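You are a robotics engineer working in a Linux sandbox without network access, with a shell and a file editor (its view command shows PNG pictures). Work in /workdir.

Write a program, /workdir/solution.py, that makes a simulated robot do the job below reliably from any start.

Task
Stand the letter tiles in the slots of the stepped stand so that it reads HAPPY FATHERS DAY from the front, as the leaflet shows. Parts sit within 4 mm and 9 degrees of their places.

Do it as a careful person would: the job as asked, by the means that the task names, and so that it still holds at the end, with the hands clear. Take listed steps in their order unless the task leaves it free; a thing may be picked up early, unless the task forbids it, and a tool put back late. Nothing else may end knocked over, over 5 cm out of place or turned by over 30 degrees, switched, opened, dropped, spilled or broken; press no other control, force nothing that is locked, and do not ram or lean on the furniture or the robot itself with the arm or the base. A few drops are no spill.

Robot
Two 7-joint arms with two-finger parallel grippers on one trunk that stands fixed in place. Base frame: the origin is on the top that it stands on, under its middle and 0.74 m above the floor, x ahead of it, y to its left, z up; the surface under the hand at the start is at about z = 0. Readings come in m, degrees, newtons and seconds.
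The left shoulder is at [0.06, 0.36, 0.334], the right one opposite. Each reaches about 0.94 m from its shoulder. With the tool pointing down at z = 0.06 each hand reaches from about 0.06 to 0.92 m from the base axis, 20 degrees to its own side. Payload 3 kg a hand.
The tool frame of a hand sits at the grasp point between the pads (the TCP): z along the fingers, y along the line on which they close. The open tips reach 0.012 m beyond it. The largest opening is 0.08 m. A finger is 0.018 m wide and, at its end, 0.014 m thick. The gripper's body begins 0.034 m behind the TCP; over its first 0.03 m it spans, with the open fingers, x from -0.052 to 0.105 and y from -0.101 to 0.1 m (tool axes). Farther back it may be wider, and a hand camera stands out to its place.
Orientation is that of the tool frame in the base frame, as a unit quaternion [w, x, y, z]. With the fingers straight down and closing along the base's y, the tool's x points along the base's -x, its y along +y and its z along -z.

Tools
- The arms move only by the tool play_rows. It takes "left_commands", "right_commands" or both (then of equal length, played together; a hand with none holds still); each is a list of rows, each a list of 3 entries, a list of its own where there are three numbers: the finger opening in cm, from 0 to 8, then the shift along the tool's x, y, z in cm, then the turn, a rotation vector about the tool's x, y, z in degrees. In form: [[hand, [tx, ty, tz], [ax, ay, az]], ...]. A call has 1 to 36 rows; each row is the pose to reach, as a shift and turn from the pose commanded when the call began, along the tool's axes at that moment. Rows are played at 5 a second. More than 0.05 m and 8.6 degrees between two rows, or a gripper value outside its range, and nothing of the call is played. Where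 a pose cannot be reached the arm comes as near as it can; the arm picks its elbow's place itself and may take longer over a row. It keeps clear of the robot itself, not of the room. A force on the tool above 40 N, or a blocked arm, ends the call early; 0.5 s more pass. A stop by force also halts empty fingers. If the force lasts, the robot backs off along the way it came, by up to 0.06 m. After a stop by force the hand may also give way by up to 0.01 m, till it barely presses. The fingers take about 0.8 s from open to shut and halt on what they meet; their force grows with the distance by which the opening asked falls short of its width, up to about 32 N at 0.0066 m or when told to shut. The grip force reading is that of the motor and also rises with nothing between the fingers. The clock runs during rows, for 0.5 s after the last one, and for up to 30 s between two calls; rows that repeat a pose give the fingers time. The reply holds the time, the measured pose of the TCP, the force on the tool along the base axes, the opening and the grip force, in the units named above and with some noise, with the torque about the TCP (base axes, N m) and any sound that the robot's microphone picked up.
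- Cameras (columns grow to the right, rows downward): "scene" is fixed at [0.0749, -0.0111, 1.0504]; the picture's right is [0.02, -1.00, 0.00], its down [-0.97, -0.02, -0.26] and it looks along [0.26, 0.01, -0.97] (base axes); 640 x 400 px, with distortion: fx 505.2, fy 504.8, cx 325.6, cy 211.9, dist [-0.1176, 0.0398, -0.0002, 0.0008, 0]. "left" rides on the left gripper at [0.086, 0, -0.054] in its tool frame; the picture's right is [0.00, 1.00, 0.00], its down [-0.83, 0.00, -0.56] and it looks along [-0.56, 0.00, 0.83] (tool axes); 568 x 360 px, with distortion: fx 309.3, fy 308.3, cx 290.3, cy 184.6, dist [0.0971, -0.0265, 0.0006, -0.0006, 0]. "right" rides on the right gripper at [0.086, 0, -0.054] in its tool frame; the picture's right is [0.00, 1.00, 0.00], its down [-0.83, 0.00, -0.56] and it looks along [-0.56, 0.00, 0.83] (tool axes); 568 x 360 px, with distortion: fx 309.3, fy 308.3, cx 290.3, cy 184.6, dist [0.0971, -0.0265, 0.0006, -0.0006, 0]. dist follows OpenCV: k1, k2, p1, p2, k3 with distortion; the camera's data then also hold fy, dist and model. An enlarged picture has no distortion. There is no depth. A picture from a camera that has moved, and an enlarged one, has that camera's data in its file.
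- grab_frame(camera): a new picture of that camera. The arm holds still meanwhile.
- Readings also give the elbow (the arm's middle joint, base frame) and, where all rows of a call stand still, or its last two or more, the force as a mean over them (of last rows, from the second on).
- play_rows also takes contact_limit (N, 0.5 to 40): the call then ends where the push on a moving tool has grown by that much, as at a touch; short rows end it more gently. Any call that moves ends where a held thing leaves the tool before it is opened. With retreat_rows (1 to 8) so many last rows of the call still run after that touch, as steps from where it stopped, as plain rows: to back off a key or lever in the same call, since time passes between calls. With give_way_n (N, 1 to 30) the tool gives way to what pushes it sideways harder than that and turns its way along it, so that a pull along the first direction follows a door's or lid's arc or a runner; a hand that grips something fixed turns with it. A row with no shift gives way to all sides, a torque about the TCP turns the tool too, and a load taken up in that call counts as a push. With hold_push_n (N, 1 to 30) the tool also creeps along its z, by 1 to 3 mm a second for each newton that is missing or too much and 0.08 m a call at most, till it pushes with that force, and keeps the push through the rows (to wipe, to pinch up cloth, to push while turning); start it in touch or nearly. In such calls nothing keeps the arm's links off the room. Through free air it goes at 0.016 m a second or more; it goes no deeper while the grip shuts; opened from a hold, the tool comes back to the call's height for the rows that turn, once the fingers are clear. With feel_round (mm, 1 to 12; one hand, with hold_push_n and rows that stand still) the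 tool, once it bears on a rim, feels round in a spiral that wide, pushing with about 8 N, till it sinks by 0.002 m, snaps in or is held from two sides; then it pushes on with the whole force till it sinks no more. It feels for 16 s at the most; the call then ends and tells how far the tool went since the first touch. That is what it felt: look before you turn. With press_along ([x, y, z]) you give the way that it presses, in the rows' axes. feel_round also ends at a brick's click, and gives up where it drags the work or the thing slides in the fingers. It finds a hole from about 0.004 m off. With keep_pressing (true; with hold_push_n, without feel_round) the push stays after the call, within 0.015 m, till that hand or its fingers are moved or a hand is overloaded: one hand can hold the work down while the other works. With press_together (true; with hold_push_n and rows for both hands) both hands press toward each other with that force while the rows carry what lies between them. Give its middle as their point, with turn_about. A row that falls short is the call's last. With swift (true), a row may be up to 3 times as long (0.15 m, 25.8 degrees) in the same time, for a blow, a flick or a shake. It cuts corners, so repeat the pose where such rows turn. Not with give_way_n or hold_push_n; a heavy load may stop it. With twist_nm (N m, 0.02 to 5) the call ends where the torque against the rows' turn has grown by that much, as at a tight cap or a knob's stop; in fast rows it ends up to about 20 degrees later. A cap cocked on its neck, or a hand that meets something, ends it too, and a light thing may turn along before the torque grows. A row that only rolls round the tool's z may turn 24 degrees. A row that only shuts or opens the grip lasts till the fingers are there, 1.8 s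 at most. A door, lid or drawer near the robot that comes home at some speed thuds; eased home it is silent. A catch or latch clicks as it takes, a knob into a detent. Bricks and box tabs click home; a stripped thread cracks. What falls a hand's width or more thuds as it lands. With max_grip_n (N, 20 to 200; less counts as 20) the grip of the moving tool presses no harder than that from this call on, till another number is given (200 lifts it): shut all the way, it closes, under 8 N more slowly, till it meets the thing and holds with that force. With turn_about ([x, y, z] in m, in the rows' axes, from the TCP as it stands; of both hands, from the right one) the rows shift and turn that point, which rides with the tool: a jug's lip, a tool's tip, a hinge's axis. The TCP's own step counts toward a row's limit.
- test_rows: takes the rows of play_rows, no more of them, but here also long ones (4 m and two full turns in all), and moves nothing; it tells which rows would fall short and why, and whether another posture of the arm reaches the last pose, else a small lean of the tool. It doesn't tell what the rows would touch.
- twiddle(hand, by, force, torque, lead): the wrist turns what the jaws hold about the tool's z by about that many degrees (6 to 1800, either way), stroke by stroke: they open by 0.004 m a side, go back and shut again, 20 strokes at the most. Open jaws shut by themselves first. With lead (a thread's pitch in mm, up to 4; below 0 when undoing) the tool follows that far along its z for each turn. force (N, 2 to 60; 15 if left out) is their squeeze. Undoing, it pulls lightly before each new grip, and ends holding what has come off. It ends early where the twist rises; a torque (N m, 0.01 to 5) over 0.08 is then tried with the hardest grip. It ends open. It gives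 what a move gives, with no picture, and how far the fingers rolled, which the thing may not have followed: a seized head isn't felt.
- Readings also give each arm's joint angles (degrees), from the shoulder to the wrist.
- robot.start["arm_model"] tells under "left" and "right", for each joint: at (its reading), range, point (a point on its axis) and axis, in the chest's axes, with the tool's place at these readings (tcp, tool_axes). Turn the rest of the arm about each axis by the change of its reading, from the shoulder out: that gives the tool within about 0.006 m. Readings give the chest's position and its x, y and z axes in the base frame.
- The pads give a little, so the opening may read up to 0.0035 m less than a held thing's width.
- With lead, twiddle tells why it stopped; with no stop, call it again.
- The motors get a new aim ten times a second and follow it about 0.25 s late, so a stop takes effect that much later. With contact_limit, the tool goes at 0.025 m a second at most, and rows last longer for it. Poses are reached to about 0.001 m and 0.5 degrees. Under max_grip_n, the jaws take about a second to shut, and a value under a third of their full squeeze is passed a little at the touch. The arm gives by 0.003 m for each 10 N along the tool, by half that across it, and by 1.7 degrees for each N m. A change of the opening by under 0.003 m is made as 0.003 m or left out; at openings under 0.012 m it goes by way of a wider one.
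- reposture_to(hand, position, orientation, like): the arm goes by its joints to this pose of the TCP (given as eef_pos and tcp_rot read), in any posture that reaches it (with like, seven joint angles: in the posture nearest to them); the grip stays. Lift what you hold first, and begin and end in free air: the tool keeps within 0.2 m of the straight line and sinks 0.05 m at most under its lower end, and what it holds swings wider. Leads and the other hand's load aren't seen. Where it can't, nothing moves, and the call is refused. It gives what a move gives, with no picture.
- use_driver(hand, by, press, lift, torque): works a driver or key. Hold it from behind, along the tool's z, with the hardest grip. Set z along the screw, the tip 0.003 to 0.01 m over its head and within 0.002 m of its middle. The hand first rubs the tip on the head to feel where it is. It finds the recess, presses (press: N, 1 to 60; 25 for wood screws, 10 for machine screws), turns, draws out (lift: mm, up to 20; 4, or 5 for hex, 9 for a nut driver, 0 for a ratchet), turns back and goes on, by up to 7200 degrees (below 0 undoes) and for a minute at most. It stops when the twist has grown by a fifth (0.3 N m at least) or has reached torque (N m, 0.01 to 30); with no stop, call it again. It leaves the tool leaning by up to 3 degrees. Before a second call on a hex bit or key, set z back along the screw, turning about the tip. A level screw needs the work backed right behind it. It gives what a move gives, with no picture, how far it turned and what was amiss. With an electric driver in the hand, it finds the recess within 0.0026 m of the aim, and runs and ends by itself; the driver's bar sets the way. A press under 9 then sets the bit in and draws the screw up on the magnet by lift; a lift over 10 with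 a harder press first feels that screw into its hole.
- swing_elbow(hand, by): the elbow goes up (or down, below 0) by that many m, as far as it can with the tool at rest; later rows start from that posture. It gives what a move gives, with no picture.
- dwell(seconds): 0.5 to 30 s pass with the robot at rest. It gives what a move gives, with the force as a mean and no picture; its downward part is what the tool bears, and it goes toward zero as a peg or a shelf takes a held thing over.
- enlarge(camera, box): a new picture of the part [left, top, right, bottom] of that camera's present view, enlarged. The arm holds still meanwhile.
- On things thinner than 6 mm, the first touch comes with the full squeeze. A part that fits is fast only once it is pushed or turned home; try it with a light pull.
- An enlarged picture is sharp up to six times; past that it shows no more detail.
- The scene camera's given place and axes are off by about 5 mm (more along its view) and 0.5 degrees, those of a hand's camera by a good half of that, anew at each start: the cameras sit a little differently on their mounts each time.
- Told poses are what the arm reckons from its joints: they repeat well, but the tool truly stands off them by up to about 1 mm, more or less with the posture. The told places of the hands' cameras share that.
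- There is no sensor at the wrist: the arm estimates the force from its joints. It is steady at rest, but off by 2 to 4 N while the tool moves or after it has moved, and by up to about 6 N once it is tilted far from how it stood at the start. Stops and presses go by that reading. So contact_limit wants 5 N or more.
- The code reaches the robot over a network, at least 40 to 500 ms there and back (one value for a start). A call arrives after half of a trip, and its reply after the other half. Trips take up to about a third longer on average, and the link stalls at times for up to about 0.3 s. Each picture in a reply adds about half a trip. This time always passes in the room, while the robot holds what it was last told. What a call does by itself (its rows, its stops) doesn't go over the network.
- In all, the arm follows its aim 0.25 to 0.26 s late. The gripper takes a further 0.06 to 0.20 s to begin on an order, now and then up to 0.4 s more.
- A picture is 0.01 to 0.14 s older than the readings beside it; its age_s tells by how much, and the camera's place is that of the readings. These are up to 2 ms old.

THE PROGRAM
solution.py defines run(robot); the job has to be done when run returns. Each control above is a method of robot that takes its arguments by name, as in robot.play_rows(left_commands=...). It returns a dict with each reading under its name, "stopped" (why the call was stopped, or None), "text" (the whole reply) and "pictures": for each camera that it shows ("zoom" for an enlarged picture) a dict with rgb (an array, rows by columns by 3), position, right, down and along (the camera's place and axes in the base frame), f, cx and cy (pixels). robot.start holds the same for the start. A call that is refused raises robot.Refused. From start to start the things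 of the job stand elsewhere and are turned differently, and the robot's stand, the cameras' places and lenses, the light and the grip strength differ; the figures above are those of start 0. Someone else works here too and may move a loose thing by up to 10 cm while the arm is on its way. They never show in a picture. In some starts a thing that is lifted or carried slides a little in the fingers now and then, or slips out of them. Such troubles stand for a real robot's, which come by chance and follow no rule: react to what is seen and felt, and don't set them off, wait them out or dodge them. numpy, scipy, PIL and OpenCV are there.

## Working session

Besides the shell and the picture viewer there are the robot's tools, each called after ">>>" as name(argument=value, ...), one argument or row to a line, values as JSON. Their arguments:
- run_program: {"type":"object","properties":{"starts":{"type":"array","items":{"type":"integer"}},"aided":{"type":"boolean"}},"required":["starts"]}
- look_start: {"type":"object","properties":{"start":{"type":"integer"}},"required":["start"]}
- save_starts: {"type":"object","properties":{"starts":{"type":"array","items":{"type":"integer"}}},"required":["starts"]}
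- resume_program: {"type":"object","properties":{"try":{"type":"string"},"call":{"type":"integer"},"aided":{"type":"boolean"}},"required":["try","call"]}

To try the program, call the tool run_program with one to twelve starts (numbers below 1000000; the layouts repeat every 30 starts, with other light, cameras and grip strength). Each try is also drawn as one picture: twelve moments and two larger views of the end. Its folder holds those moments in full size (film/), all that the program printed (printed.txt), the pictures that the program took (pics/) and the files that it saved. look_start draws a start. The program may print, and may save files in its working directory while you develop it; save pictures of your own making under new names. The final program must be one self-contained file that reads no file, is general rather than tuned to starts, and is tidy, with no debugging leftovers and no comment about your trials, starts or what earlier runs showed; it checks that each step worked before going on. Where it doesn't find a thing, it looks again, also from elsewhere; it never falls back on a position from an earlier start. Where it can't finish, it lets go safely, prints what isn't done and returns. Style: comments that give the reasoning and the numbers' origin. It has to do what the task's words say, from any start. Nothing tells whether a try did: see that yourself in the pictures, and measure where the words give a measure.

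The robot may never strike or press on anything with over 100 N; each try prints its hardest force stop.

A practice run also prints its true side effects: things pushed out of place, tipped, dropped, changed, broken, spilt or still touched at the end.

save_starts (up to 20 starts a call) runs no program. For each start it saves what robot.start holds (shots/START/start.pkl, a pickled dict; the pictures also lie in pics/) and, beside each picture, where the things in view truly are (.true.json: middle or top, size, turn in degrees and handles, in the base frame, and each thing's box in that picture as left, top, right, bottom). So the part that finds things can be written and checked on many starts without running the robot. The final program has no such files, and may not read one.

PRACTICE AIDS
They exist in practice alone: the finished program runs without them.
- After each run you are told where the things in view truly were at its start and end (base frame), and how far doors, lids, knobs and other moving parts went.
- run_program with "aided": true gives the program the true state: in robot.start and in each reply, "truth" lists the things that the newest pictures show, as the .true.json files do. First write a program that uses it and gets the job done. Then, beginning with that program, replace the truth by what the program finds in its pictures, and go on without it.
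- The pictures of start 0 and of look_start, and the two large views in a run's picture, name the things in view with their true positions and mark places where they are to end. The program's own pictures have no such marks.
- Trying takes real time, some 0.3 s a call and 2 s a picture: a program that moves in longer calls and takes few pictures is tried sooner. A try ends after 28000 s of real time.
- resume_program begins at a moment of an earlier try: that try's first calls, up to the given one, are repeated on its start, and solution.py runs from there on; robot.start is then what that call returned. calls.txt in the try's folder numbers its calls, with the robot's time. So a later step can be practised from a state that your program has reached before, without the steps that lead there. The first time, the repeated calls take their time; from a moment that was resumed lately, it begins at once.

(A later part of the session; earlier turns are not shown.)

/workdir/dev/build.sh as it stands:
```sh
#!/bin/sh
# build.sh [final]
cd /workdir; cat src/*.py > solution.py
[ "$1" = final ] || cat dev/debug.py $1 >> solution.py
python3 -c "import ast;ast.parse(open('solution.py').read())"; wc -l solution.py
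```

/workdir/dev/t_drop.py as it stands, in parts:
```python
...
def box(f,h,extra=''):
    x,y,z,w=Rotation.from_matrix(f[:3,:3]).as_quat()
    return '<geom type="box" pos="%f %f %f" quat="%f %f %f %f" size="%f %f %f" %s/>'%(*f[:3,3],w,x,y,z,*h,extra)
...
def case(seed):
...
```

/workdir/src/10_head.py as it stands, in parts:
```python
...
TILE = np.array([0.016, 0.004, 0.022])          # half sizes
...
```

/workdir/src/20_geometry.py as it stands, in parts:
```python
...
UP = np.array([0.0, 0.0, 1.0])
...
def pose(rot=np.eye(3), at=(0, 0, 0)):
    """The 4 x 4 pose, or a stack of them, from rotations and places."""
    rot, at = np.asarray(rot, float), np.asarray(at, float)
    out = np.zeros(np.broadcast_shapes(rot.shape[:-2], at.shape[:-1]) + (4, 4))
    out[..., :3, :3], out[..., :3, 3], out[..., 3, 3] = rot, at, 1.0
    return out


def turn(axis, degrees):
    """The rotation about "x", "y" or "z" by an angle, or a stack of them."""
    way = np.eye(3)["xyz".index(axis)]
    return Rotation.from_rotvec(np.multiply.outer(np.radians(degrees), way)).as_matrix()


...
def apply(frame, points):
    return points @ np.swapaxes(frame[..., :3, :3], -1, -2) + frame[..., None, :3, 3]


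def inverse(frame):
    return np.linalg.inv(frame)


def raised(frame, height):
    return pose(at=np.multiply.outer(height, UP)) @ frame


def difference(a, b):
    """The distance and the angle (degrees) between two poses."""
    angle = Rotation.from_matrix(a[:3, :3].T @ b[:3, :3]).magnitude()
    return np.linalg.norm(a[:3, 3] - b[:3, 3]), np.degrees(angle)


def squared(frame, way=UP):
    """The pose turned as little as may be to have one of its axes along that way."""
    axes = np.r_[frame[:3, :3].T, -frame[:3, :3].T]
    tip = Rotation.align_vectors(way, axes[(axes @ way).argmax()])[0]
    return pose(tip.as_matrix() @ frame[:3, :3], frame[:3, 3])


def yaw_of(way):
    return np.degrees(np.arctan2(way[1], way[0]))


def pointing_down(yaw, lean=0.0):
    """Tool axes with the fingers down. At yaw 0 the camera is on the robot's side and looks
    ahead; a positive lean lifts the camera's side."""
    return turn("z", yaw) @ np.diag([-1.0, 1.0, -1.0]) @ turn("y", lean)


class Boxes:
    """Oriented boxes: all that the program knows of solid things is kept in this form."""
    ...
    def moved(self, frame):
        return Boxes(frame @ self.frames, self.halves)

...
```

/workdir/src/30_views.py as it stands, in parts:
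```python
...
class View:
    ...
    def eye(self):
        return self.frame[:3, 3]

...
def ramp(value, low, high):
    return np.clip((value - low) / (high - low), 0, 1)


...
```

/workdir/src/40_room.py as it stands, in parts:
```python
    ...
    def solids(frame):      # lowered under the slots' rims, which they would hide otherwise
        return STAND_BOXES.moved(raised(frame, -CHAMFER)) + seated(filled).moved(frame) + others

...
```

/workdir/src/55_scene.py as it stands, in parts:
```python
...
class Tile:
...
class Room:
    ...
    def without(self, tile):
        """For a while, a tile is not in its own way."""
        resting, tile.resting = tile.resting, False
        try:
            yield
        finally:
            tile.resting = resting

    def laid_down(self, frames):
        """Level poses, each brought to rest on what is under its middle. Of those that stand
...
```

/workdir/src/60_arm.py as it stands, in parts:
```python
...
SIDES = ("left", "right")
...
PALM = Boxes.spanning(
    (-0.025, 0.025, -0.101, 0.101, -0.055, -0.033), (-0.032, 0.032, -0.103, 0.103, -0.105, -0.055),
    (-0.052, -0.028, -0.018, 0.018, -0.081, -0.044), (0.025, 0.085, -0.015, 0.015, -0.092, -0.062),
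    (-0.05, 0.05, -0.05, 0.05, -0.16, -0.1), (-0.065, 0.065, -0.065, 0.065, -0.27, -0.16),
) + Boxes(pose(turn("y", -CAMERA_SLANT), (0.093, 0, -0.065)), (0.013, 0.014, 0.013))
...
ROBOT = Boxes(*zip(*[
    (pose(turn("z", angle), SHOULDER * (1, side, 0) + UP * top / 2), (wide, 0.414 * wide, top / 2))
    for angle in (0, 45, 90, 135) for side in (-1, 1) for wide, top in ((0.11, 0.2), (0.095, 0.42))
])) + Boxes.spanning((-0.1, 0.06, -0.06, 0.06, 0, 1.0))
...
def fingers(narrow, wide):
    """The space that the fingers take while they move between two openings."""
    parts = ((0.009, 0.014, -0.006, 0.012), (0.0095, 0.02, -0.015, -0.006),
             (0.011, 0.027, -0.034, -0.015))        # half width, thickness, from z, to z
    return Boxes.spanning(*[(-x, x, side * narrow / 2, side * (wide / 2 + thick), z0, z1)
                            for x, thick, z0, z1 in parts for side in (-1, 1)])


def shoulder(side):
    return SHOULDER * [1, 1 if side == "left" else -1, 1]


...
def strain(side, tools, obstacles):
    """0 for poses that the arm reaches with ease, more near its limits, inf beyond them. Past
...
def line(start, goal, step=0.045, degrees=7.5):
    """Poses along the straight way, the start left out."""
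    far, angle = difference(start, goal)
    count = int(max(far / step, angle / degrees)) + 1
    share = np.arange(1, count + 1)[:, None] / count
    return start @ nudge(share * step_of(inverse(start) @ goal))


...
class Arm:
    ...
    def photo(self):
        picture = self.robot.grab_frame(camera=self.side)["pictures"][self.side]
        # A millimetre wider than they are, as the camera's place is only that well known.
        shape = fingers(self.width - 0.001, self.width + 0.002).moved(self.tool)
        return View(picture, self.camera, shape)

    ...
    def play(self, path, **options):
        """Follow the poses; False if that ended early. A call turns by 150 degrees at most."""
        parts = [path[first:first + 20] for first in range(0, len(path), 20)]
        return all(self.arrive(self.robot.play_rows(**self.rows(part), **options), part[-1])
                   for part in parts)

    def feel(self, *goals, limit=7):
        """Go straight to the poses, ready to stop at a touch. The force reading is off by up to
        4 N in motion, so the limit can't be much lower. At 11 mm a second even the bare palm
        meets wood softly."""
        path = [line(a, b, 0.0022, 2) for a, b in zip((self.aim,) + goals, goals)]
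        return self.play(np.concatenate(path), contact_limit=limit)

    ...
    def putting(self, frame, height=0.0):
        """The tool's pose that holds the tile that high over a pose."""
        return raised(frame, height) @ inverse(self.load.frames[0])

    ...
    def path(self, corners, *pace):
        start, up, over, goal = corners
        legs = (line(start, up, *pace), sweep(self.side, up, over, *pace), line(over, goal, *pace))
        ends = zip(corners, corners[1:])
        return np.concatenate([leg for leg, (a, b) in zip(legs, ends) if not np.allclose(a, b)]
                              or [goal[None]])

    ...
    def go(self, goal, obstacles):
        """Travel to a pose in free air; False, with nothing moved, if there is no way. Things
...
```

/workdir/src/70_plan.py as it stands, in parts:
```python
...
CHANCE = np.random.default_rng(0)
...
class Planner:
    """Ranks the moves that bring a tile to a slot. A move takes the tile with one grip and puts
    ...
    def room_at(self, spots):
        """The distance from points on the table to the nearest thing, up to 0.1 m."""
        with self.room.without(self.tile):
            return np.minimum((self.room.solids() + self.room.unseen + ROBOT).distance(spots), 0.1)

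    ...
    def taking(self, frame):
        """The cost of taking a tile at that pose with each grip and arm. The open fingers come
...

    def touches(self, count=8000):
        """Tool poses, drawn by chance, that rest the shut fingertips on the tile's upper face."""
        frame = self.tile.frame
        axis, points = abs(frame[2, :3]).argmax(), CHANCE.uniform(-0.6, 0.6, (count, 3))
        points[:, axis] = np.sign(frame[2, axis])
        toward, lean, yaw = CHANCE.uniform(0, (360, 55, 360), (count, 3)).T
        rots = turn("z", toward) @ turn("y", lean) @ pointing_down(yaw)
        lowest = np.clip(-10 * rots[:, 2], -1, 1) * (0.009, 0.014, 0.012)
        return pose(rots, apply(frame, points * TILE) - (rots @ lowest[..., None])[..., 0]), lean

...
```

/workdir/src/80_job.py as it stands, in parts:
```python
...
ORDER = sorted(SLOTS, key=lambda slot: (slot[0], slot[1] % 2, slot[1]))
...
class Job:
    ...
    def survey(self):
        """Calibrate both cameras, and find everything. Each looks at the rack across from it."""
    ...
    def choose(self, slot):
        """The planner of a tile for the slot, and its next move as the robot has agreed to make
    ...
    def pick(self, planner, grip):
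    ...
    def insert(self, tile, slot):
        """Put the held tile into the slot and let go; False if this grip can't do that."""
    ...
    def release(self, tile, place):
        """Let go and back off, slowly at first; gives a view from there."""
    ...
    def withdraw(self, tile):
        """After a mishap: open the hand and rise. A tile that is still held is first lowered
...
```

```bash
cd /workdir && cp src/70_plan.py /tmp/70_old.py && python3 - <<'E'
p='src/70_plan.py'; s=open(p).read()
i=s.index('    def touches(self')
s=s[:i]+'''    def behind(self, way, count=1500):
        """Tool poses, drawn by chance, that put the shut fingertips just behind the tile for a
        push that way, with their ends 2 mm lower than its middle; and the costs for each arm."""
        frame, shape, obstacles = self.tile.frame, PALM + fingers(0, 0), self.obstacles + ROBOT
        toward, lean, yaw, aside = CHANCE.uniform((0, 0, 0, -0.012), (360, 55, 360, 0.012),
                                                  (count, 4)).T
        rots = turn("z", toward) @ turn("y", lean) @ pointing_down(yaw)
        lowest = rots @ (np.clip(-10 * rots[:, 2], -1, 1) * (0.009, 0.014, 0.012))[..., None]
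        tools = pose(rots, frame[:3, 3] - 0.002 * UP - lowest[..., 0]
                     + np.outer(aside, np.cross(UP, way)))
        for _ in range(20):     # back they go, till they can come straight down beside the tile
            over = np.min([shape.gap(raised(tools, height), Boxes(frame, TILE), 0.003)
                           for height in (0, 0.015, 0.03)], 0) < 0.002
            tools[over, :3, 3] -= 0.003 * way
        gap = shape.gap(tools, obstacles, 0.005)
        fits = ~over & (gap > 0.001)
        costs = ((lean / 45) ** 2 + 60 * abs(aside) + ramp(gap, 0.005, 0))[fits]
        return tools[fits], costs + [strain(side, tools[fits], self.obstacles) for side in SIDES]

    def pushes(self):
        """For a tile that no grip can reach: ways to push it along, as (cost, arm, first tool
        pose, last tool pose). Those that end where it can be gripped come first, then those that
        give it most room. It may rub on things by 4 mm, as it is free to turn."""
        frame, shape, found = self.tile.frame, PALM + fingers(0, 0), []
        for way in (self.room.stand[:3, :3] @ turn("z", np.arange(0, 360, 30)))[:, :, 0]:
            tools, costs = self.behind(way)
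            for length in (0.015, 0.03, 0.05, 0.08, 0.12):
                shifts = pose(at=np.outer(np.arange(0, length + 0.001, 0.005), way))
                rub = Boxes(raised(frame, 0.003), TILE - 0.002).gap(shifts, self.obstacles)
                gap = shape.gap((shifts[:, None] @ tools).reshape(-1, 4, 4),
                                self.obstacles + ROBOT, 0.001)
                clear = gap.reshape(len(shifts), -1).min(0) >= 0.001
                tools, costs = tools[clear], costs[:, clear]
                if rub.min() < min(rub[0], 0) - 0.002 or not clear.any():
                    break
                end = self.room.laid_down(np.array([squared(shifts[-1] @ frame)] * 2))[1]
                worth = min(self.taking(end).min(), 8) - 40 * self.room_at(end[:3, 3] * [1, 1, 0])
                for side, cost in enumerate(costs + worth + 20 * length + CHANCE.uniform(0, 1)):
                    tool = tools[cost.argmin()]
                    found.append((cost.min(), side, tool, shifts[-1] @ tool))
        return sorted([push for push in found if push[0] < np.inf], key=lambda push: push[0])
'''
open(p,'w').write(s)
E
cat > dev/t_push.py <<'E'
"""no-grip drops in my own box model: pushes are simulated, neighbours removed on paper"""
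from t_drop import *
def simulate(room,t,first=None,last=None):
    with room.without(t): s=room.solids()
    hand=PALM+fingers(0,0)
    xml='<mujoco><option timestep="0.001"/><default><geom friction="0.6"/></default><worldbody><geom type="plane" size="2 2 .1"/>'+''.join(box(f,h) for f,h in zip(s.frames,s.halves))+'<body><freejoint/>'+box(np.eye(4),TILE,'density="700"')+'</body><body mocap="true" pos="0 0 2">'+''.join(box(f,h) for f,h in zip(hand.frames,hand.halves))+'</body></worldbody></mujoco>'
    m=mujoco.MjModel.from_xml_string(xml); d=mujoco.MjData(m)
    q=lambda f:np.roll(Rotation.from_matrix(f[:3,:3]).as_quat(),1)
    d.qpos[:]=[*t.frame[:3,3],*q(t.frame)]; jam=False; F=np.zeros(6)
    if first is not None:
        d.mocap_quat[0]=q(first); L=difference(first,last)[0]; n=int(L/.00005)
        for k in range(n):
            d.mocap_pos[0]=first[:3,3]+(last-first)[:3,3]*k/n; mujoco.mj_step(m,d,2)
            deep=min([c.dist for c in d.contact],default=0)
            if deep<-.0008: jam=True; break
        d.mocap_pos[0]=0,0,2
    mujoco.mj_step(m,d,1000); w,x,y,z=d.qpos[3:]
    t.frame=pose(Rotation.from_quat([x,y,z,w]).as_matrix(),d.qpos[:3].copy()); return jam
def free(room,t,slot): return np.isfinite(Planner(room,t,slot).taking(t.frame)).any()
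def blockers(room,t,slot):
    near=sorted([o for o in room.tiles if o.slot],key=lambda o:difference(o.frame,t.frame)[0])[:3]
    near=[o for o in near if difference(o.frame,t.frame)[0]<.075]
    for k in range(1,len(near)+1):
        for o in near[:k]: o.resting=False
        ok=free(room,t,slot)
        for o in near: o.resting=True
        if ok: return near[:k]
    return []
if __name__=='__main__':
  for seed in [int(l.split()[0]) for l in open('/tmp/nogrip.txt')][int(sys.argv[1])::int(sys.argv[2])]:
    room,t,slot=case(seed); t0=time.time(); loc=apply(inverse(room.stand),t.frame[None,:3,3])[0]
    out='%d %s %s rem%d'%(seed,slot,(loc*1000).round(),len(blockers(room,t,slot)))
    for k in range(4):
        p=Planner(room,t,slot).pushes()
        if not p: out+=' NOPUSH'; break
        jam=simulate(room,t,*p[0][2:]); out+=' %.0f(%.1f)%s'%(1000*difference(*p[0][2:])[0],p[0][0],'J'*jam)
        if free(room,t,slot): out+=' ok'; break
    else: out+=' STUCK'
    print(out,'t%.0f'%(time.time()-t0),flush=True)
E
cd dev; (timeout 550 python3 t_push.py 0 2 > /tmp/p0.txt 2>&1 &  timeout 550 python3 t_push.py 1 2 > /tmp/p1.txt 2>&1; wait); cat /tmp/p0.txt /tmp/p1.txt | sed 's/\.\([] ]\)/\1/g'
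```

```text
1232
1232 (0, 1) [186 158  36] rem0 15(1.7) ok t14
11 (0, 4) [ 45 104   4] rem0 80(2.6)J 80(2.7) ok t9
21 (0, 3) [ 19 105   4] rem0 50(2.1)J 50(2.3)J 80(1.6)J 50(2.7)J STUCK t19
48 (0, 2) [-85 124   4] rem0 15(3.7) 15(7.9)J 15(9.3)J 15(3.2) STUCK t16
55 (2, 1) [ -1 -45  40] rem1 15(8.9) NOPUSH t9
66 (2, 1) [ -1 -58  38] rem2 120(0.8)J 120(1.4)J 80(1.5)J 80(0.8)J STUCK t21
91 (1, 5) [77 -4 54] rem2 15(9.2) NOPUSH t8
122 (2, 0) [167 -10  23] rem0 15(1.8)J 15(2.4)J 15(1.7)J 15(2.3)J STUCK t23
140 (1, 1) [-53   1  66] rem1 15(2.9)J 15(3.4)J 15(3.9) 30(4.2)J STUCK t20
170 (1, 5) [95  5 66] rem2 15(3.8)J 15(3.7)J 15(3.5)J 15(9.2) STUCK t20
197 (2, 1) [  7 -49  36] rem0 NOPUSH t5
203 (0, 3) [170  20  11] rem0 15(8.9)J 15(8.4)J 15(8.6)J 15(8.5)J STUCK t18
225 (2, 0) [125   9  65] rem2 30(2.4)J 15(2.4)J 30(2.2)J 30(2.3)J STUCK t22
253 (1, 6) [173 -15   4] rem0 80(3.2)J 120(2.7)J 120(2.6)J 120(1.9)J STUCK t17
262 (1, 5) [198 -61  16] rem0 30(2.1)J 15(3.0)J 80(3.1)J 120(4.1)J ok t18
274 (1, 4) [138 137   4] rem0 15(1.7) 30(1.8)J 15(1.8)J ok t13
297 (0, 4) [-169   32   15] rem0 15(9.3)J 15(9.6)J 15(9.0)J 15(8.7)J STUCK t18
306 (2, 0) [-153   94   14] rem0 15(2.5) 15(2.7)J 15(3.1)J 15(3.1)J STUCK t17
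347 (1, 3) [70  6 66] rem1 30(3.9)J 15(9.8)J 30(4.5)J 30(4.4)J STUCK t20
357 (1, 1) [-171   21   12] rem0 15(9.4) 15(8.8)J 15(9.2)J 15(9.0)J STUCK t18
377 (2, 0) [98 10 65] rem2 30(3.6)J 15(2.7)J 30(2.9)J 15(3.1)J STUCK t20
385 (2, 2) [13 89  4] rem0 15(5.7)J 30(5.1)J 15(4.7)J 15(4.3)J STUCK t15
405 (1, 0) [-169  -44   12] rem0 15(8.7)J 120(3.1)J ok t8
420 (1, 1) [-81  -3  54] rem2 NOPUSH t4
441 (1, 6) [60 98  4] rem0 50(4.3)J 30(3.6) 50(3.9)J 15(8.8)J STUCK t17
459 (1, 0) [14 97  4] rem0 50(3.7)J 50(3.4)J 80(3.0) 50(3.7)J STUCK t18
473 (0, 3) [171  25  12] rem0 15(9.4)J 15(9.0)J 15(8.4) 15(9.2)J STUCK t20
499 (1, 5) [-49  11  66] rem0 NOPUSH t6
517 (1, 6) [134 110   4] rem0 30(8.6) 15(7.9)J 15(7.8) 15(7.5) STUCK t19
547 (0, 3) [  9 103   4] rem0 30(3.8)J 30(3.6)J 30(4.1)J 15(8.8)J STUCK t18
553 (1, 1) [-65  -2  66] rem1 30(4.7)J ok t6
593 (2, 1) [  1 -66  26] rem1 15(9.3)J 15(8.8)J 15(8.6) 15(8.4) STUCK t17
1232
8 (1, 3) [ 5 -6 54] rem2 15(9.0)J NOPUSH t9
16 (1, 6) [179  67   4] rem0 15(8.2) 15(8.6)J 15(8.3) 15(7.8) STUCK t16
30 (0, 2) [168  40   4] rem0 NOPUSH t4
53 (1, 5) [ 90 -21  54] rem1 15(8.4)J 15(8.5)J 15(9.0)J 15(8.5)J STUCK t17
65 (0, 4) [12 98  4] rem0 30(9.0)J 15(9.1) 50(3.8)J 15(8.4)J STUCK t17
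84 (1, 1) [-80  -3  54] rem2 NOPUSH t4
93 (2, 1) [-52   7  66] rem2 30(3.8) ok t5
138 (1, 1) [-81 -10  54] rem1 15(8.8) 15(8.6)J NOPUSH t12
146 (2, 2) [174  -5   4] rem0 30(8.5) ok t4
179 (2, 1) [  7 -47  39] rem1 15(9.5) NOPUSH t9
202 (0, 4) [167  82   4] rem0 15(8.5)J 15(8.2)J 15(9.0) 15(8.3)J STUCK t16
207 (0, 2) [-78  89  22] rem0 15(8.3)J 15(8.2)J 15(8.8)J ok t17
242 (1, 5) [ 38 -61  26] rem0 50(3.8)J 120(3.3)J ok t11
255 (0, 4) [115  96  22] rem0 120(1.4)J 30(2.7)J 50(2.8)J 120(2.9)J STUCK t22
272 (0, 2) [168   5  16] rem0 15(8.7) 15(8.4) 15(9.5) 15(9.9) STUCK t20
292 (2, 1) [  2 -43  26] rem2 NOPUSH t4
299 (2, 0) [29 89 16] rem0 120(4.8)J ok t6
346 (1, 6) [184  35   4] rem0 15(8.1)J 15(8.0)J 15(8.5) 15(8.2)J STUCK t17
353 (0, 4) [-273 -137   15] rem0 NOPUSH t5
371 (2, 1) [ -7 -50  26] rem2 NOPUSH t4
382 (0, 0) [ 30 100   4] rem0 80(1.6) ok t5
402 (1, 3) [ 6 -7 54] rem2 15(9.1)J 15(9.3)J NOPUSH t12
408 (1, 0) [169 -53  14] rem0 80(0.6)J ok t7
437 (1, 6) [176   5   4] rem0 15(8.9)J 15(8.8)J 15(8.8)J 15(9.0)J STUCK t16
455 (1, 3) [ 7  4 67] rem3 15(4.2)J 15(9.8)J NOPUSH t15
472 (0, 3) [-56 107   4] rem0 15(8.0) 15(8.6) 15(10.0) 15(8.9)J STUCK t16
477 (1, 1) [-85  -1  54] rem2 NOPUSH t4
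507 (1, 3) [-174   42   18] rem0 15(3.2)J 15(2.9)J 15(3.1)J 15(2.5)J ok t19
540 (0, 3) [-178   68   14] rem0 15(3.4)J 15(8.6)J 15(8.6)J 15(8.1)J ok t17
550 (2, 1) [  3 -54  26] rem2 NOPUSH t4
568 (1, 5) [86 -2 54] rem2 NOPUSH t4
```

```bash
cd /workdir/dev && cat > /tmp/d.py <<'E'
import sys; sys.path.insert(0,'/workdir/dev')
from t_push import *
for seed in (30,16,272,353,65):
    room,t,slot=case(seed); pl=Planner(room,t,slot); print(seed,(t.frame[:3,3]*1000).round(),yaw_of(room.stand[:3,0]))
    for way in (room.stand[:3, :3] @ turn("z", np.arange(0, 360, 30)))[:, :, 0]:
        tools,c=pl.behind(way,4000); print(len(tools),np.isfinite(c).any(0).sum(),end=' | ')
    print()
E
python3 /tmp/d.py
```

```text
1232
30 [344. 166.   4.] 83.0
0 0 | 0 0 | 0 0 | 12 12 | 16 16 | 0 0 | 0 0 | 0 0 | 1 1 | 20 20 | 2 2 | 0 0 | 
16 [ 215. -208.    4.] -140.0
0 0 | 0 0 | 0 0 | 3 3 | 28 26 | 2 2 | 4 4 | 23 22 | 22 15 | 0 0 | 35 33 | 15 15 | 
272 [392. 180.  16.] 70.0
0 0 | 0 0 | 12 12 | 170 170 | 142 142 | 1 1 | 0 0 | 0 0 | 0 0 | 0 0 | 0 0 | 0 0 | 
353 [174. 348.  15.] -104.0
0 0 | 0 0 | 0 0 | 0 0 | 0 0 | 0 0 | 0 0 | 0 0 | 0 0 | 0 0 | 0 0 | 0 0 | 
65 [344.  31.   4.] -17.0
19 18 | 2 2 | 0 0 | 0 0 | 0 0 | 4 4 | 45 44 | 128 128 | 252 243 | 287 282 | 210 205 | 79 77 | 
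```

```bash
cd /workdir && cp src/70_plan.py dev/70_push_variant.py && cp /tmp/70_old.py src/70_plan.py && cat > dev/x_drag.py <<'E'

# dev only: how well does a fingertip drag a flat tile?
def _work(j):
    j.survey(); room = j.room
    for slot, where in (((0, 0), 'step'), ((0, 2), 'table')):
        planner, (grip, place, into) = j.choose(slot); tile, arm = planner.tile, j.arm
        j.pick(planner, grip)
        spot = apply(room.stand, np.array([[0.10, 0.046, 0.078]]))[0] if where == 'step' else max(room.spots, key=lambda s: planner.room_at(s) - abs(s[0] - .35) * .1 - .05 * (s[1] * shoulder(arm.side)[1] < 0))
        opts = [pose(room.stand[:3, :3] @ turn('z', a) @ turn('x', b), spot + UP * 0.027) for a in (90, -90) for b in (-22, 22)]
        opts.sort(key=lambda f: -(f[:3, 2] @ -room.stand[:3, 0]))
        for f in opts:
            if arm.go(arm.putting(f), room.obstacles()): break
        j.release(tile, f); tile.resting = False
        def now():
            arm.photo(); t = min([t for t in _S['truth'] if 'tile' in t['name']], key=lambda t: np.linalg.norm(np.array(t['centre']) - spot)); return np.array(t['centre']), t
        c, t = now(); print(where, t)
        arm.opening = 0; k = 0
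        for lx, ly, mode in ((0, 0, 1), (0, 0, 2.5), (0, 0, 'h'), (0, 35, 1), (0, 35, 2.5), (0, 35, 'h'), (0, -35, 2.5), (0, -35, 'h'), (15, 0, 2.5), (15, 0, 'h')):
            way = room.stand[:3, 0] * (1 if (spot - c) @ room.stand[:3, 0] > 0.02 else -1) * 0.025
            rot = pointing_down(0) @ turn('x', lx) @ turn('y', ly)
            low = rot @ (np.clip(-10 * rot[2], -1, 1) * (0.009, 0.014, 0.012))
            first = pose(rot, c + 0.004 * UP - low)
            if not arm.go(raised(first, 0.02), room.obstacles()): print('no way', lx, ly); continue
            arm.feel(raised(first, -0.005), limit=5); z0 = arm.tool[2, 3] - first[2, 3]
            if mode == 'h':
                try: arm.play(line(arm.aim, pose(at=way) @ arm.aim, 0.0022), hold_push_n=6, press_along=(-UP @ arm.aim[:3, :3]).tolist())
                except j.robot.Refused as e: print(e)
            else:
                a = raised(arm.aim, -0.001 * mode); arm.feel(a, limit=15); arm.feel(pose(at=way) @ a, limit=15)
            F = _S['rep'][arm.side + '_contact_force']; moved = (arm.tool - first)[:3, 3] * 1000
            arm.play(line(arm.aim, raised(arm.aim, 0.06), 0.02)); c0 = c; c, t = now()
            print(where, lx, ly, mode, 'z0 %.1f' % (z0 * 1000), 'hand', moved, 'F', F, 'tile %.0f' % ((c - c0) @ way / .025 * 1000), t['tilt'])
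        arm.opening = .03
Job.work = _work
E
sh dev/build.sh dev/x_drag.py
```

```text
1916 solution.py
```

>>> run_program(
  starts=[0],
  aided=true,
)

```text
start 0: the program ran to its end; ended at 300 s after 186 calls; force stops 0; side effects: none; picture: runs/019_start0/film.png
truly, at the start (base frame, m): letter stand middle [0.363, -0.005, 0.039], turned 83.0 degrees; letter tile middle [0.25, 0.218, 0.027], turned -90.0 degrees; letter tile middle [0.335, -0.301, 0.027], turned -90.0 degrees; letter tile middle [0.42, 0.311, 0.027], turned -90.0 degrees; letter tile middle [0.25, -0.27, 0.027], turned -90.0 degrees; letter tile middle [0.25, 0.28, 0.027], turned -90.0 degrees; letter tile middle [0.25, -0.208, 0.027], turned -90.0 degrees; letter tile middle [0.335, 0.218, 0.027], turned -90.0 degrees; letter tile middle [0.335, -0.239, 0.027], turned -90.0 degrees; letter tile middle [0.335, 0.28, 0.027], turned -90.0 degrees; letter tile middle [0.42, -0.239, 0.027], turned -90.0 degrees; letter tile middle [0.335, 0.342, 0.027], turned -90.0 degrees; letter tile middle [0.25, -0.332, 0.027], turned -90.0 degrees; letter tile middle [0.42, 0.249, 0.027], turned -90.0 degrees; letter tile middle [0.25, 0.342, 0.027], turned -90.0 degrees; letter tile middle [0.42, -0.301, 0.027], turned -90.0 degrees
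truly, at the end (base frame, m): letter stand middle [0.363, -0.005, 0.039], turned 83.0 degrees; letter tile middle [0.322, 0.081, 0.082], turned 173.0 degrees; letter tile middle [0.335, -0.301, 0.027], turned -90.0 degrees; letter tile middle [0.42, 0.311, 0.027], turned -90.0 degrees; letter tile middle [0.197, 0.018, 0.004], turned 178.0 degrees; letter tile middle [0.25, 0.28, 0.027], turned -90.0 degrees; letter tile middle [0.25, -0.208, 0.027], turned -90.0 degrees; letter tile middle [0.335, 0.218, 0.027], turned -90.0 degrees; letter tile middle [0.335, -0.239, 0.027], turned -90.0 degrees; letter tile middle [0.335, 0.28, 0.027], turned -90.0 degrees; letter tile middle [0.42, -0.239, 0.027], turned -90.0 degrees; letter tile middle [0.335, 0.342, 0.027], turned -90.0 degrees; letter tile middle [0.25, -0.332, 0.027], turned -90.0 degrees; letter tile middle [0.42, 0.249, 0.027], turned -90.0 degrees; letter tile middle [0.25, 0.342, 0.027], turned -90.0 degrees; letter tile middle [0.42, -0.301, 0.027], turned -90.0 degrees
step {'name': 'letter tile', 'centre': [0.324, 0.084, 0.082], 'size': [0.032, 0.008, 0.044], 'yaw': 167.0, 'tilt': 90, 'foot_top_z': [0.078, 0.086]}
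step 0 0 1 z0 0.8 hand [ -3.5 -24.5   0.7] F [-0.4, 2.4, 2.7] tile 2 90
step 0 0 2.5 z0 1.0 hand [ -2.6 -22.7   0.9] F [-0.7, 4.0, 8.6] tile 1 90
step 0 0 h z0 0.8 hand [ 3.3 24.8  0.7] F [-3.1, -1.6, 6.8] tile 6 90
step 0 35 1 z0 0.6 hand [ -3.1 -24.6   0.6] F [-0.4, 1.3, 4.3] tile 4 90
step 0 35 2.5 z0 0.6 hand [ -2.  -22.6   0.1] F [0.1, 7.7, 8.8] tile 1 90
step 0 35 h z0 0.6 hand [ -2.2 -24.    0.7] F [-1.5, 3.6, 5.0] tile 4 90
step 0 -35 2.5 z0 0.6 hand [ 2.8 23.4  0.2] F [0.4, -2.4, 8.5] tile 0 90
step 0 -35 h z0 0.9 hand [ 3.2 25.1  0.6] F [-0.3, 0.6, 4.5] tile 3 90
step 15 0 2.5 z0 0.7 hand [ 3.9 24.2  0.5] F [-2.2, -4.1, 12.0] tile 24 90
step 15 0 h z0 0.6 hand [ -3.1 -21.4   0.5] F [1.7, 4.9, 7.3] tile 24 90
Stopped: the tile left the fingers
Not in place: H of HAPPY, A of HAPPY, P of HAPPY, P of HAPPY, Y of HAPPY, F of FATHERS, A of FATHERS, T of FATHERS, H of FATHERS, E of FATHERS, R of FATHERS, S of FATHERS, D of DAY, A of DAY, Y of DAY
clock 300 cpu 26 pics 29
```

```bash
cd /workdir && python3 - <<'E'
p='dev/x_drag.py'; s=open(p).read()
s=s.replace("for slot, where in (((0, 0), 'step'), ((0, 2), 'table')):","for slot, where in (((0, 1), 'step'), ((0, 0), 'table')):")
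a=s.index("        for lx, ly, mode in"); b=s.index("\n",a)
s=s[:a]+"        for yaw, lx, ly, mode in ((0, 15, 0, 2), (0, -15, 0, 2), (0, -15, 0, 2), (0, 7, 0, 2), (0, 22, 0, 2), (60, 15, 0, 2), (60, 15, 0, 2), (0, 12, 30, 2), (0, -12, -30, 2), (0, 0, 0, 2), (0, 0, 30, 2), (60, 0, 30, 2), (0, 15, 0, 2)):"+s[b:]
s=s.replace("pointing_down(0) @ turn('x', lx)","pointing_down(yaw * np.sign(-shoulder(arm.side)[1])) @ turn('x', lx)")
s=s.replace("print(where, lx, ly, mode, 'z0 %.1f' % (z0 * 1000), 'hand', moved, 'F', F,","print(where, yaw, lx, ly, '%.1f' % (z0 * 1000), '%.0f' % moved[1],")
s=s.replace("print(where, t)","print(where, c)")
open(p,'w').write(s)
E
sh dev/build.sh dev/x_drag.py
```

```text
1916 solution.py
```

>>> run_program(
  starts=[0],
  aided=true,
)

```text
start 0: the program ran to its end; ended at 127 s after 83 calls; force stops 0; side effects: none; picture: runs/020_start0/film.png
truly, at the start (base frame, m): letter stand middle [0.363, -0.005, 0.039], turned 83.0 degrees; letter tile middle [0.25, 0.218, 0.027], turned -90.0 degrees; letter tile middle [0.335, -0.301, 0.027], turned -90.0 degrees; letter tile middle [0.42, 0.311, 0.027], turned -90.0 degrees; letter tile middle [0.25, -0.27, 0.027], turned -90.0 degrees; letter tile middle [0.25, 0.28, 0.027], turned -90.0 degrees; letter tile middle [0.25, -0.208, 0.027], turned -90.0 degrees; letter tile middle [0.335, 0.218, 0.027], turned -90.0 degrees; letter tile middle [0.335, -0.239, 0.027], turned -90.0 degrees; letter tile middle [0.335, 0.28, 0.027], turned -90.0 degrees; letter tile middle [0.42, -0.239, 0.027], turned -90.0 degrees; letter tile middle [0.335, 0.342, 0.027], turned -90.0 degrees; letter tile middle [0.25, -0.332, 0.027], turned -90.0 degrees; letter tile middle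 [0.42, 0.249, 0.027], turned -90.0 degrees; letter tile middle [0.25, 0.342, 0.027], turned -90.0 degrees; letter tile middle [0.42, -0.301, 0.027], turned -90.0 degrees
truly, at the end (base frame, m): letter stand middle [0.363, -0.005, 0.039], turned 83.0 degrees; letter tile middle [0.25, 0.218, 0.027], turned -90.0 degrees; letter tile middle [0.335, -0.301, 0.027], turned -90.0 degrees; letter tile middle [0.42, 0.311, 0.027], turned -90.0 degrees; letter tile middle [0.25, -0.27, 0.027], turned -90.0 degrees; letter tile middle [0.25, 0.28, 0.027], turned -90.0 degrees; letter tile middle [0.25, -0.208, 0.027], turned -90.0 degrees; letter tile middle [0.335, 0.218, 0.027], turned -90.0 degrees; letter tile middle [0.335, -0.239, 0.027], turned -90.0 degrees; letter tile middle [0.335, 0.28, 0.027], turned -90.0 degrees; letter tile middle [0.42, -0.239, 0.027], turned -90.0 degrees; letter tile middle [0.335, 0.342, 0.027], turned -90.0 degrees; letter tile middle [0.25, -0.332, 0.027], turned -90.0 degrees; letter tile middle [0.42, 0.249, 0.027], turned -90.0 degrees; letter tile middle [0.273, 0.452, 0.018], turned -8.0 degrees; letter tile middle [0.42, -0.301, 0.027], turned -90.0 degrees
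Stopped: the tile left the fingers
Not in place: H of HAPPY, A of HAPPY, P of HAPPY, P of HAPPY, Y of HAPPY, F of FATHERS, A of FATHERS, T of FATHERS, H of FATHERS, E of FATHERS, R of FATHERS, S of FATHERS, D of DAY, A of DAY, Y of DAY
clock 127 cpu 23 pics 16
```

```bash
cd /workdir && tail -8 runs/020_start0/log.txt | cut -c1-220; tail -14 runs/020_start0/calls.txt | cut -c1-260; echo; tail -5 runs/019_start0/log.txt | cut -c1-220; tail -12 runs/019_start0/calls.txt | cut -c1-200
```

```text
    69 search F ['0.89 [ 251. -208.   27.]']
    69 search E ['0.93 [ 421. -239.   27.]']
    69 search D ['0.89 [421. 250.  27.]']
    69 search A ['0.91 [251. 343.  27.]', '0.89 [335. 219.  27.]', '0.83 [ 336. -301.   27.]']
    95 CHOOSE (0, 1) A [251. 343.  27.] z[ 0.  0. 10.] y[10.  0.  0.]  right x lean 0 blind g331 slot
   105   tile v16 1.00 [1.6 0.6 0. ] [0.  0.  0.5]
   118   STOP the held thing left the tool; the comman thud
   118 MISHAP the tile left the fingers
70 101.6 s play_rows
71 105.0 s play_rows
72 105.1 s grab_frame
73 110.0 s play_rows
74 112.5 s play_rows
75 114.4 s play_rows
76 116.2 s play_rows
77 116.3 s test_rows
78 118.1 s play_rows
79 118.2 s test_rows
80 122.8 s play_rows
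81 124.2 s play_rows
82 124.3 s test_rows
83 126.9 s play_rows

   256   play ended [-0.1 -2.1  3.5] [0.5 0.1 0.1] [-0.2, 0.6, -1.5] [103.7, 19.0, -43.7, 126.2, 6.8, 53.3, 55.5]
   266 CHOOSE (0, 2) P [ 251. -270.   27.] z[ 0.  0. 10.] y[10. -0.  0.]  left x lean 10 front g313 slot
   272   tile v29 0.98 [-0.3 -0.3  0. ] [ 0.   0.  -0.2]
   291   STOP the held thing left the tool; the comman thud, thud
   291 MISHAP the tile left the fingers
175 279.8 s play_rows
176 280.9 s play_rows
177 282.8 s play_rows
178 282.9 s test_rows
179 287.5 s play_rows
180 288.3 s play_rows
181 291.0 s play_rows
182 291.1 s test_rows
183 295.5 s play_rows
184 296.8 s reposture_to
185 296.9 s test_rows
186 299.5 s play_rows
```

View /workdir/runs/020_start0/film.png

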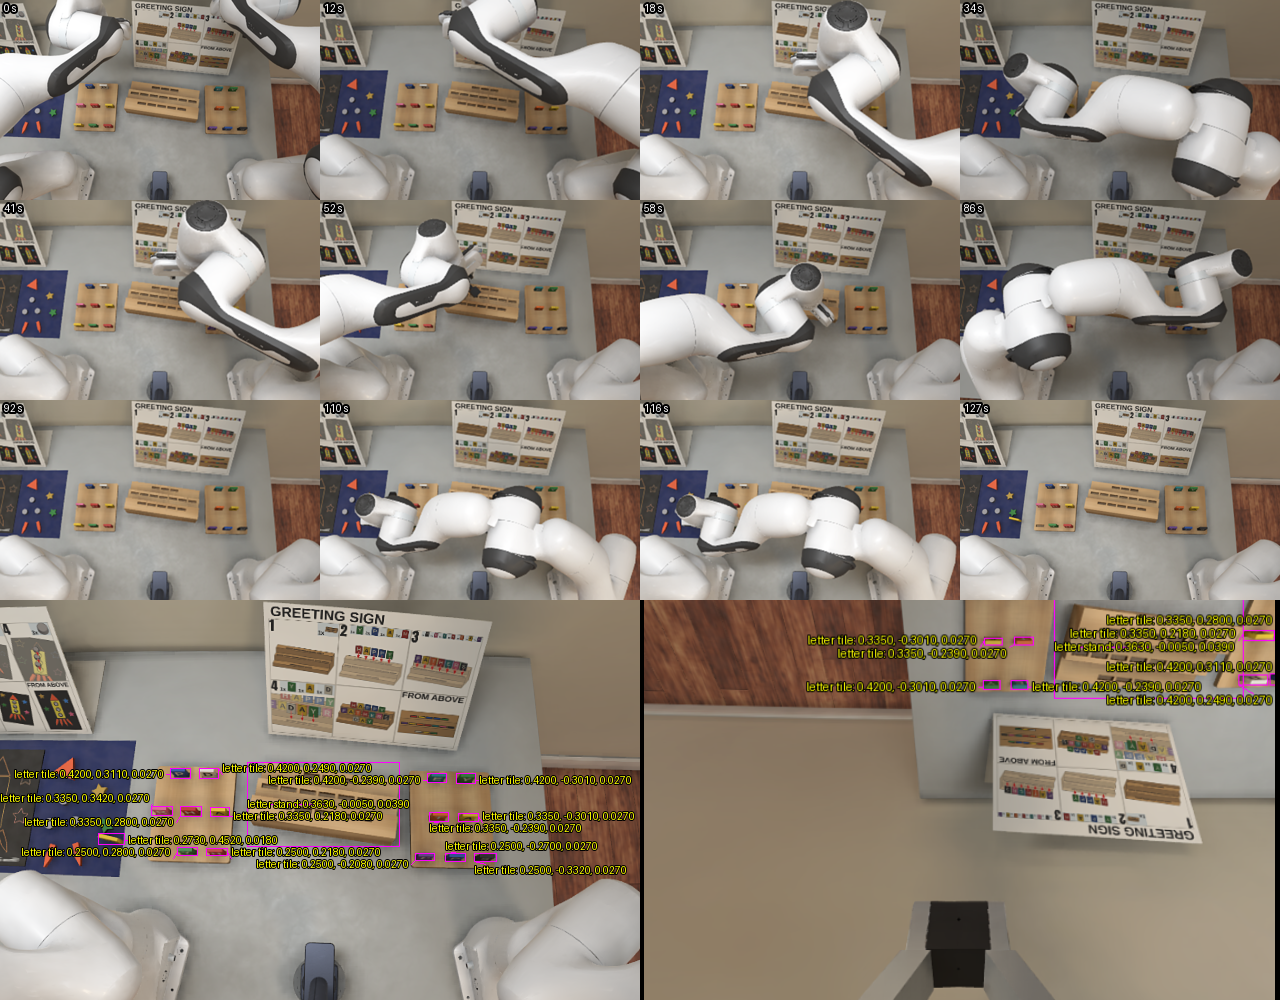

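```bash
cd /workdir && for f in runs/01[2-9]*/log.txt runs/020*/log.txt; do awk -v f=$f '/CHOOSE/{c=$0; d=0; n++} /DROP/{d=1} /left the fingers/{if(!d){print f, "carry",n, $1, substr(c,8,150); w=1}} /FOUND/{if(w){print "      ->", substr($0,8,70); w=0}} END{print f, n, "carries"}' $f; done | sed 's/\.\([] ]\)/\1/g; s/runs\///; s/\/log.txt//; s/  */ /g'
```

```text
012_start0 carry 36 1314 CHOOSE (1, 1) A [251 344 27] z[ 0 0 10] y[10 0 0] right x lean 30 front g188 slot
 -> FOUND A [263 126 2] z[ 9 -5 -0] y[ 0 0 -10] True
012_start0 carry 46 1695 CHOOSE (1, 3) H [520 299 20] z[ 0 0 10] y[ 5 -9 0] read left y lean 0 blind g620 slot
 -> FOUND D [ 518 -369 22] z[ 0 0 10] y[9 4 0] True
012_start0 102 carries
013_start0 carries
014_start0 7 carries
014_start11 carry 2 140 CHOOSE (0, 0) H [ 500 -254 23] z[ 0 0 10] y[ 5 -9 0] read right x lean 0 front g177 slot
 -> FOUND H [ 336 -101 22] z[-0 -0 10] y[9 5 0] True
014_start11 carry 5 313 CHOOSE (0, 2) P [ 499 -255 22] z[-0 0 10] y[10 -0 0] right x lean 0 front g177 slot
 -> FOUND P [398 -90 4] z[-10 3 0] y[ -0 0 -10] False
014_start11 carry 57 2824 CHOOSE (0, 2) P [ 501 -255 26] z[ 0 0 10] y[ 5 -9 0] read right y lean 0 blind g620 slot
 -> FOUND P [ 403 -266 16] z[ 2 10 0] y[10 -2 0] True
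014_start11 63 carries
014_start5 carry 5 366 CHOOSE (0, 3) P [419 260 27] z[ 0 0 10] y[10 -0 0] read right y lean 0 blind g620 slot
 -> FOUND P [437 266 16] z[6 8 0] y[ 0 -0 -10] True
014_start5 carry 13 782 CHOOSE (1, 1) A [334 167 27] z[ 0 0 10] y[10 0 0] read right y lean 10 blind g624 slot
 -> FOUND A [280 1 99] z[-0 0 10] y[ 1 -10 0] True
014_start5 carry 42 2703 CHOOSE (2, 1) A [ 460 -199 21] z[-0 0 10] y[ 9 -5 0] read left x lean 10 blind g202 slot
 -> FOUND A [479 2 4] z[ 9 4 -0] y[ -0 -0 -10] True
014_start5 52 carries
016_start0 2 carries
017_start0 carry 16 928 CHOOSE (2, 1) A [ 335 -302 27] z[ 0 0 10] y[10 -0 0] read left x lean 0 front g308 slot
 -> FOUND A [ 308 -205 18] z[9 4 0] y[ 0 -0 10] False
017_start0 26 carries
018_start31 carry 19 1523 CHOOSE (1, 4) E [ 420 -239 27] z[ 0 0 10] y[10 -0 0] read right x lean 10 front g313 slot
 -> FOUND E [317 -26 61] z[ 0 0 10] y[ 1 10 0] True err [-1 
018_start31 carry 73 6535 CHOOSE (2, 0) D [ 540 -209 22] z[ 0 0 10] y[10 0 0] read left x lean 10 blind g335 slot
 -> FOUND D [ 565 -194 4] z[9 5 0] y[ -0 0 -10] True err [-0
018_start31 82 carries
018_start37 carry 12 1110 CHOOSE (0, 3) P [345 129 16] z[ 8 -5 0] y[5 8 0] read left y lean 45 blind g395 [160 111 22] z[ 0 0 10] y[-5 -9 0]
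 -> FOUND P [428 144 4] z[-8 6 0] y[ -0 0 -10] True err [-1
018_start37 carry 25 2024 CHOOSE (1, 3) H [259 112 16] z[9 5 0] y[-5 9 0] read right y lean 60 blind g482 [480 251 22] z[ 0 0 10] y[-10 0 0]
 -> FOUND H [199 86 4] z[ 9 5 -0] y[ 0 0 10] False err [0 0
018_start37 carry 33 2488 CHOOSE (0, 3) P [155 118 4] z[10 0 0] y[ 0 0 -10] read right z lean 0 front g1035 [480 251 4] z[ -0 -10 0] y[ -0 -0 -10]
 -> FOUND P [150 117 4] z[10 0 0] y[ 0 0 -10] True err [-0
018_start37 40 carries
018_start42 30 carries
018_start83 carry 9 734 CHOOSE (0, 1) A [292 -85 16] z[ -1 -10 -0] y[10 -1 0] left z lean 30 front g1157 [ 440 -137 16] z[-9 5 0] y[-5 -9 0]
 -> FOUND A [ 433 -163 4] z[ 7 -7 0] y[ 0 -0 -10] True err 
018_start83 44 carries
019_start0 carry 2 291 CHOOSE (0, 2) P [ 251 -270 27] z[ 0 0 10] y[10 -0 0] left x lean 10 front g313 slot
019_start0 2 carries
020_start0 carry 1 118 CHOOSE (0, 1) A [251 343 27] z[ 0 0 10] y[10 0 0] right x lean 0 blind g331 slot
020_start0 1 carries
```

```bash
cd /workdir && python3 - <<'E'
p='dev/x_drag.py'; s=open(p).read()
s=s.replace("    for slot, where in (((0, 1), 'step'), ((0, 0), 'table')):\n","    todo = ['step', 'table']\n    for slot in ORDER[:5]:\n        if not todo: break\n        try: _one(j, slot, todo[0]); todo.pop(0)\n        except Mishap as e: print(e); j.withdraw(Tile('A', np.eye(4)))\ndef _one(j, slot, where):\n        room = j.room\n")
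open(p,'w').write(s)
E
sh dev/build.sh dev/x_drag.py
```

```text
1922 solution.py
```

>>> run_program(
  starts=[0],
  aided=true,
)

```text
start 0: the program ran to its end; ended at 636 s after 441 calls; force stops 1, the hardest at 40 N; side effects: none; picture: runs/021_start0/film.png
truly, at the start (base frame, m): letter stand middle [0.363, -0.005, 0.039], turned 83.0 degrees; letter tile middle [0.25, 0.218, 0.027], turned -90.0 degrees; letter tile middle [0.335, -0.301, 0.027], turned -90.0 degrees; letter tile middle [0.42, 0.311, 0.027], turned -90.0 degrees; letter tile middle [0.25, -0.27, 0.027], turned -90.0 degrees; letter tile middle [0.25, 0.28, 0.027], turned -90.0 degrees; letter tile middle [0.25, -0.208, 0.027], turned -90.0 degrees; letter tile middle [0.335, 0.218, 0.027], turned -90.0 degrees; letter tile middle [0.335, -0.239, 0.027], turned -90.0 degrees; letter tile middle [0.335, 0.28, 0.027], turned -90.0 degrees; letter tile middle [0.42, -0.239, 0.027], turned -90.0 degrees; letter tile middle [0.335, 0.342, 0.027], turned -90.0 degrees; letter tile middle [0.25, -0.332, 0.027], turned -90.0 degrees; letter tile middle [0.42, 0.249, 0.027], turned -90.0 degrees; letter tile middle [0.25, 0.342, 0.027], turned -90.0 degrees; letter tile middle [0.42, -0.301, 0.027], turned -90.0 degrees
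truly, at the end (base frame, m): letter stand middle [0.363, -0.005, 0.039], turned 83.0 degrees; letter tile middle [0.324, 0.072, 0.082], turned 172.0 degrees; letter tile middle [0.335, -0.301, 0.027], turned -90.0 degrees; letter tile middle [0.42, 0.311, 0.027], turned -90.0 degrees; letter tile middle [0.191, 0.011, 0.004], turned 168.0 degrees; letter tile middle [0.25, 0.28, 0.027], turned -90.0 degrees; letter tile middle [0.25, -0.208, 0.027], turned -90.0 degrees; letter tile middle [0.335, -0.239, 0.027], turned -90.0 degrees; letter tile middle [0.335, 0.28, 0.027], turned -90.0 degrees; letter tile middle [0.42, -0.239, 0.027], turned -90.0 degrees; letter tile middle [0.335, 0.342, 0.027], turned -90.0 degrees; letter tile middle [0.25, -0.332, 0.027], turned -90.0 degrees; letter tile middle [0.42, 0.249, 0.027], turned -90.0 degrees; letter tile middle [0.25, 0.342, 0.027], turned -90.0 degrees; letter tile middle [0.42, -0.301, 0.027], turned -90.0 degrees; leaflet middle [0.604, -0.088, 0.133], turned -94.0 degrees
step [0.3 0.1 0.1]
step 0 15 0 0.6 25 tile 25 90
step 0 -15 0 0.4 -23 tile 23 90
step 0 -15 0 0.6 -23 tile 10 90
step 0 7 0 0.6 9 tile 7 90
step 0 22 0 0.3 24 tile 24 90
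step 60 15 0 0.5 -23 tile 22 90
step 60 15 0 0.5 25 tile 24 90
step 0 12 30 0.1 -22 tile 20 90
step 0 -12 -30 0.4 -19 tile 2 90
step 0 0 0 0.9 -24 tile 2 90
step 0 0 30 0.6 -24 tile 2 90
step 60 0 30 0.7 25 tile 3 90
step 0 15 0 0.9 -23 tile 10 90
table [0.2 0.  0. ]
table 0 15 0 -0.0 -22 tile 23 90
table 0 -15 0 0.2 22 tile 24 90
table 0 -15 0 0.1 -25 tile 25 90
table 0 7 0 0.1 23 tile 25 90
table 0 22 0 -0.2 -23 tile 24 90
table 60 15 0 0.1 23 tile 25 90
table 60 15 0 -0.0 -24 tile 24 90
table 0 12 30 -0.1 24 tile 25 90
no way -12 -30
table 0 0 0 0.3 -8 tile 1 90
table 0 0 30 0.3 -21 tile 2 90
table 60 0 30 16.8 -25 tile 0 90
table 0 15 0 -0.0 -23 tile 24 90
Stopped: the left arm has no way out
Not in place: H of HAPPY, A of HAPPY, P of HAPPY, P of HAPPY, Y of HAPPY, F of FATHERS, A of FATHERS, T of FATHERS, H of FATHERS, E of FATHERS, R of FATHERS, S of FATHERS, D of DAY, A of DAY, Y of DAY
clock 636 cpu 26 pics 46
```

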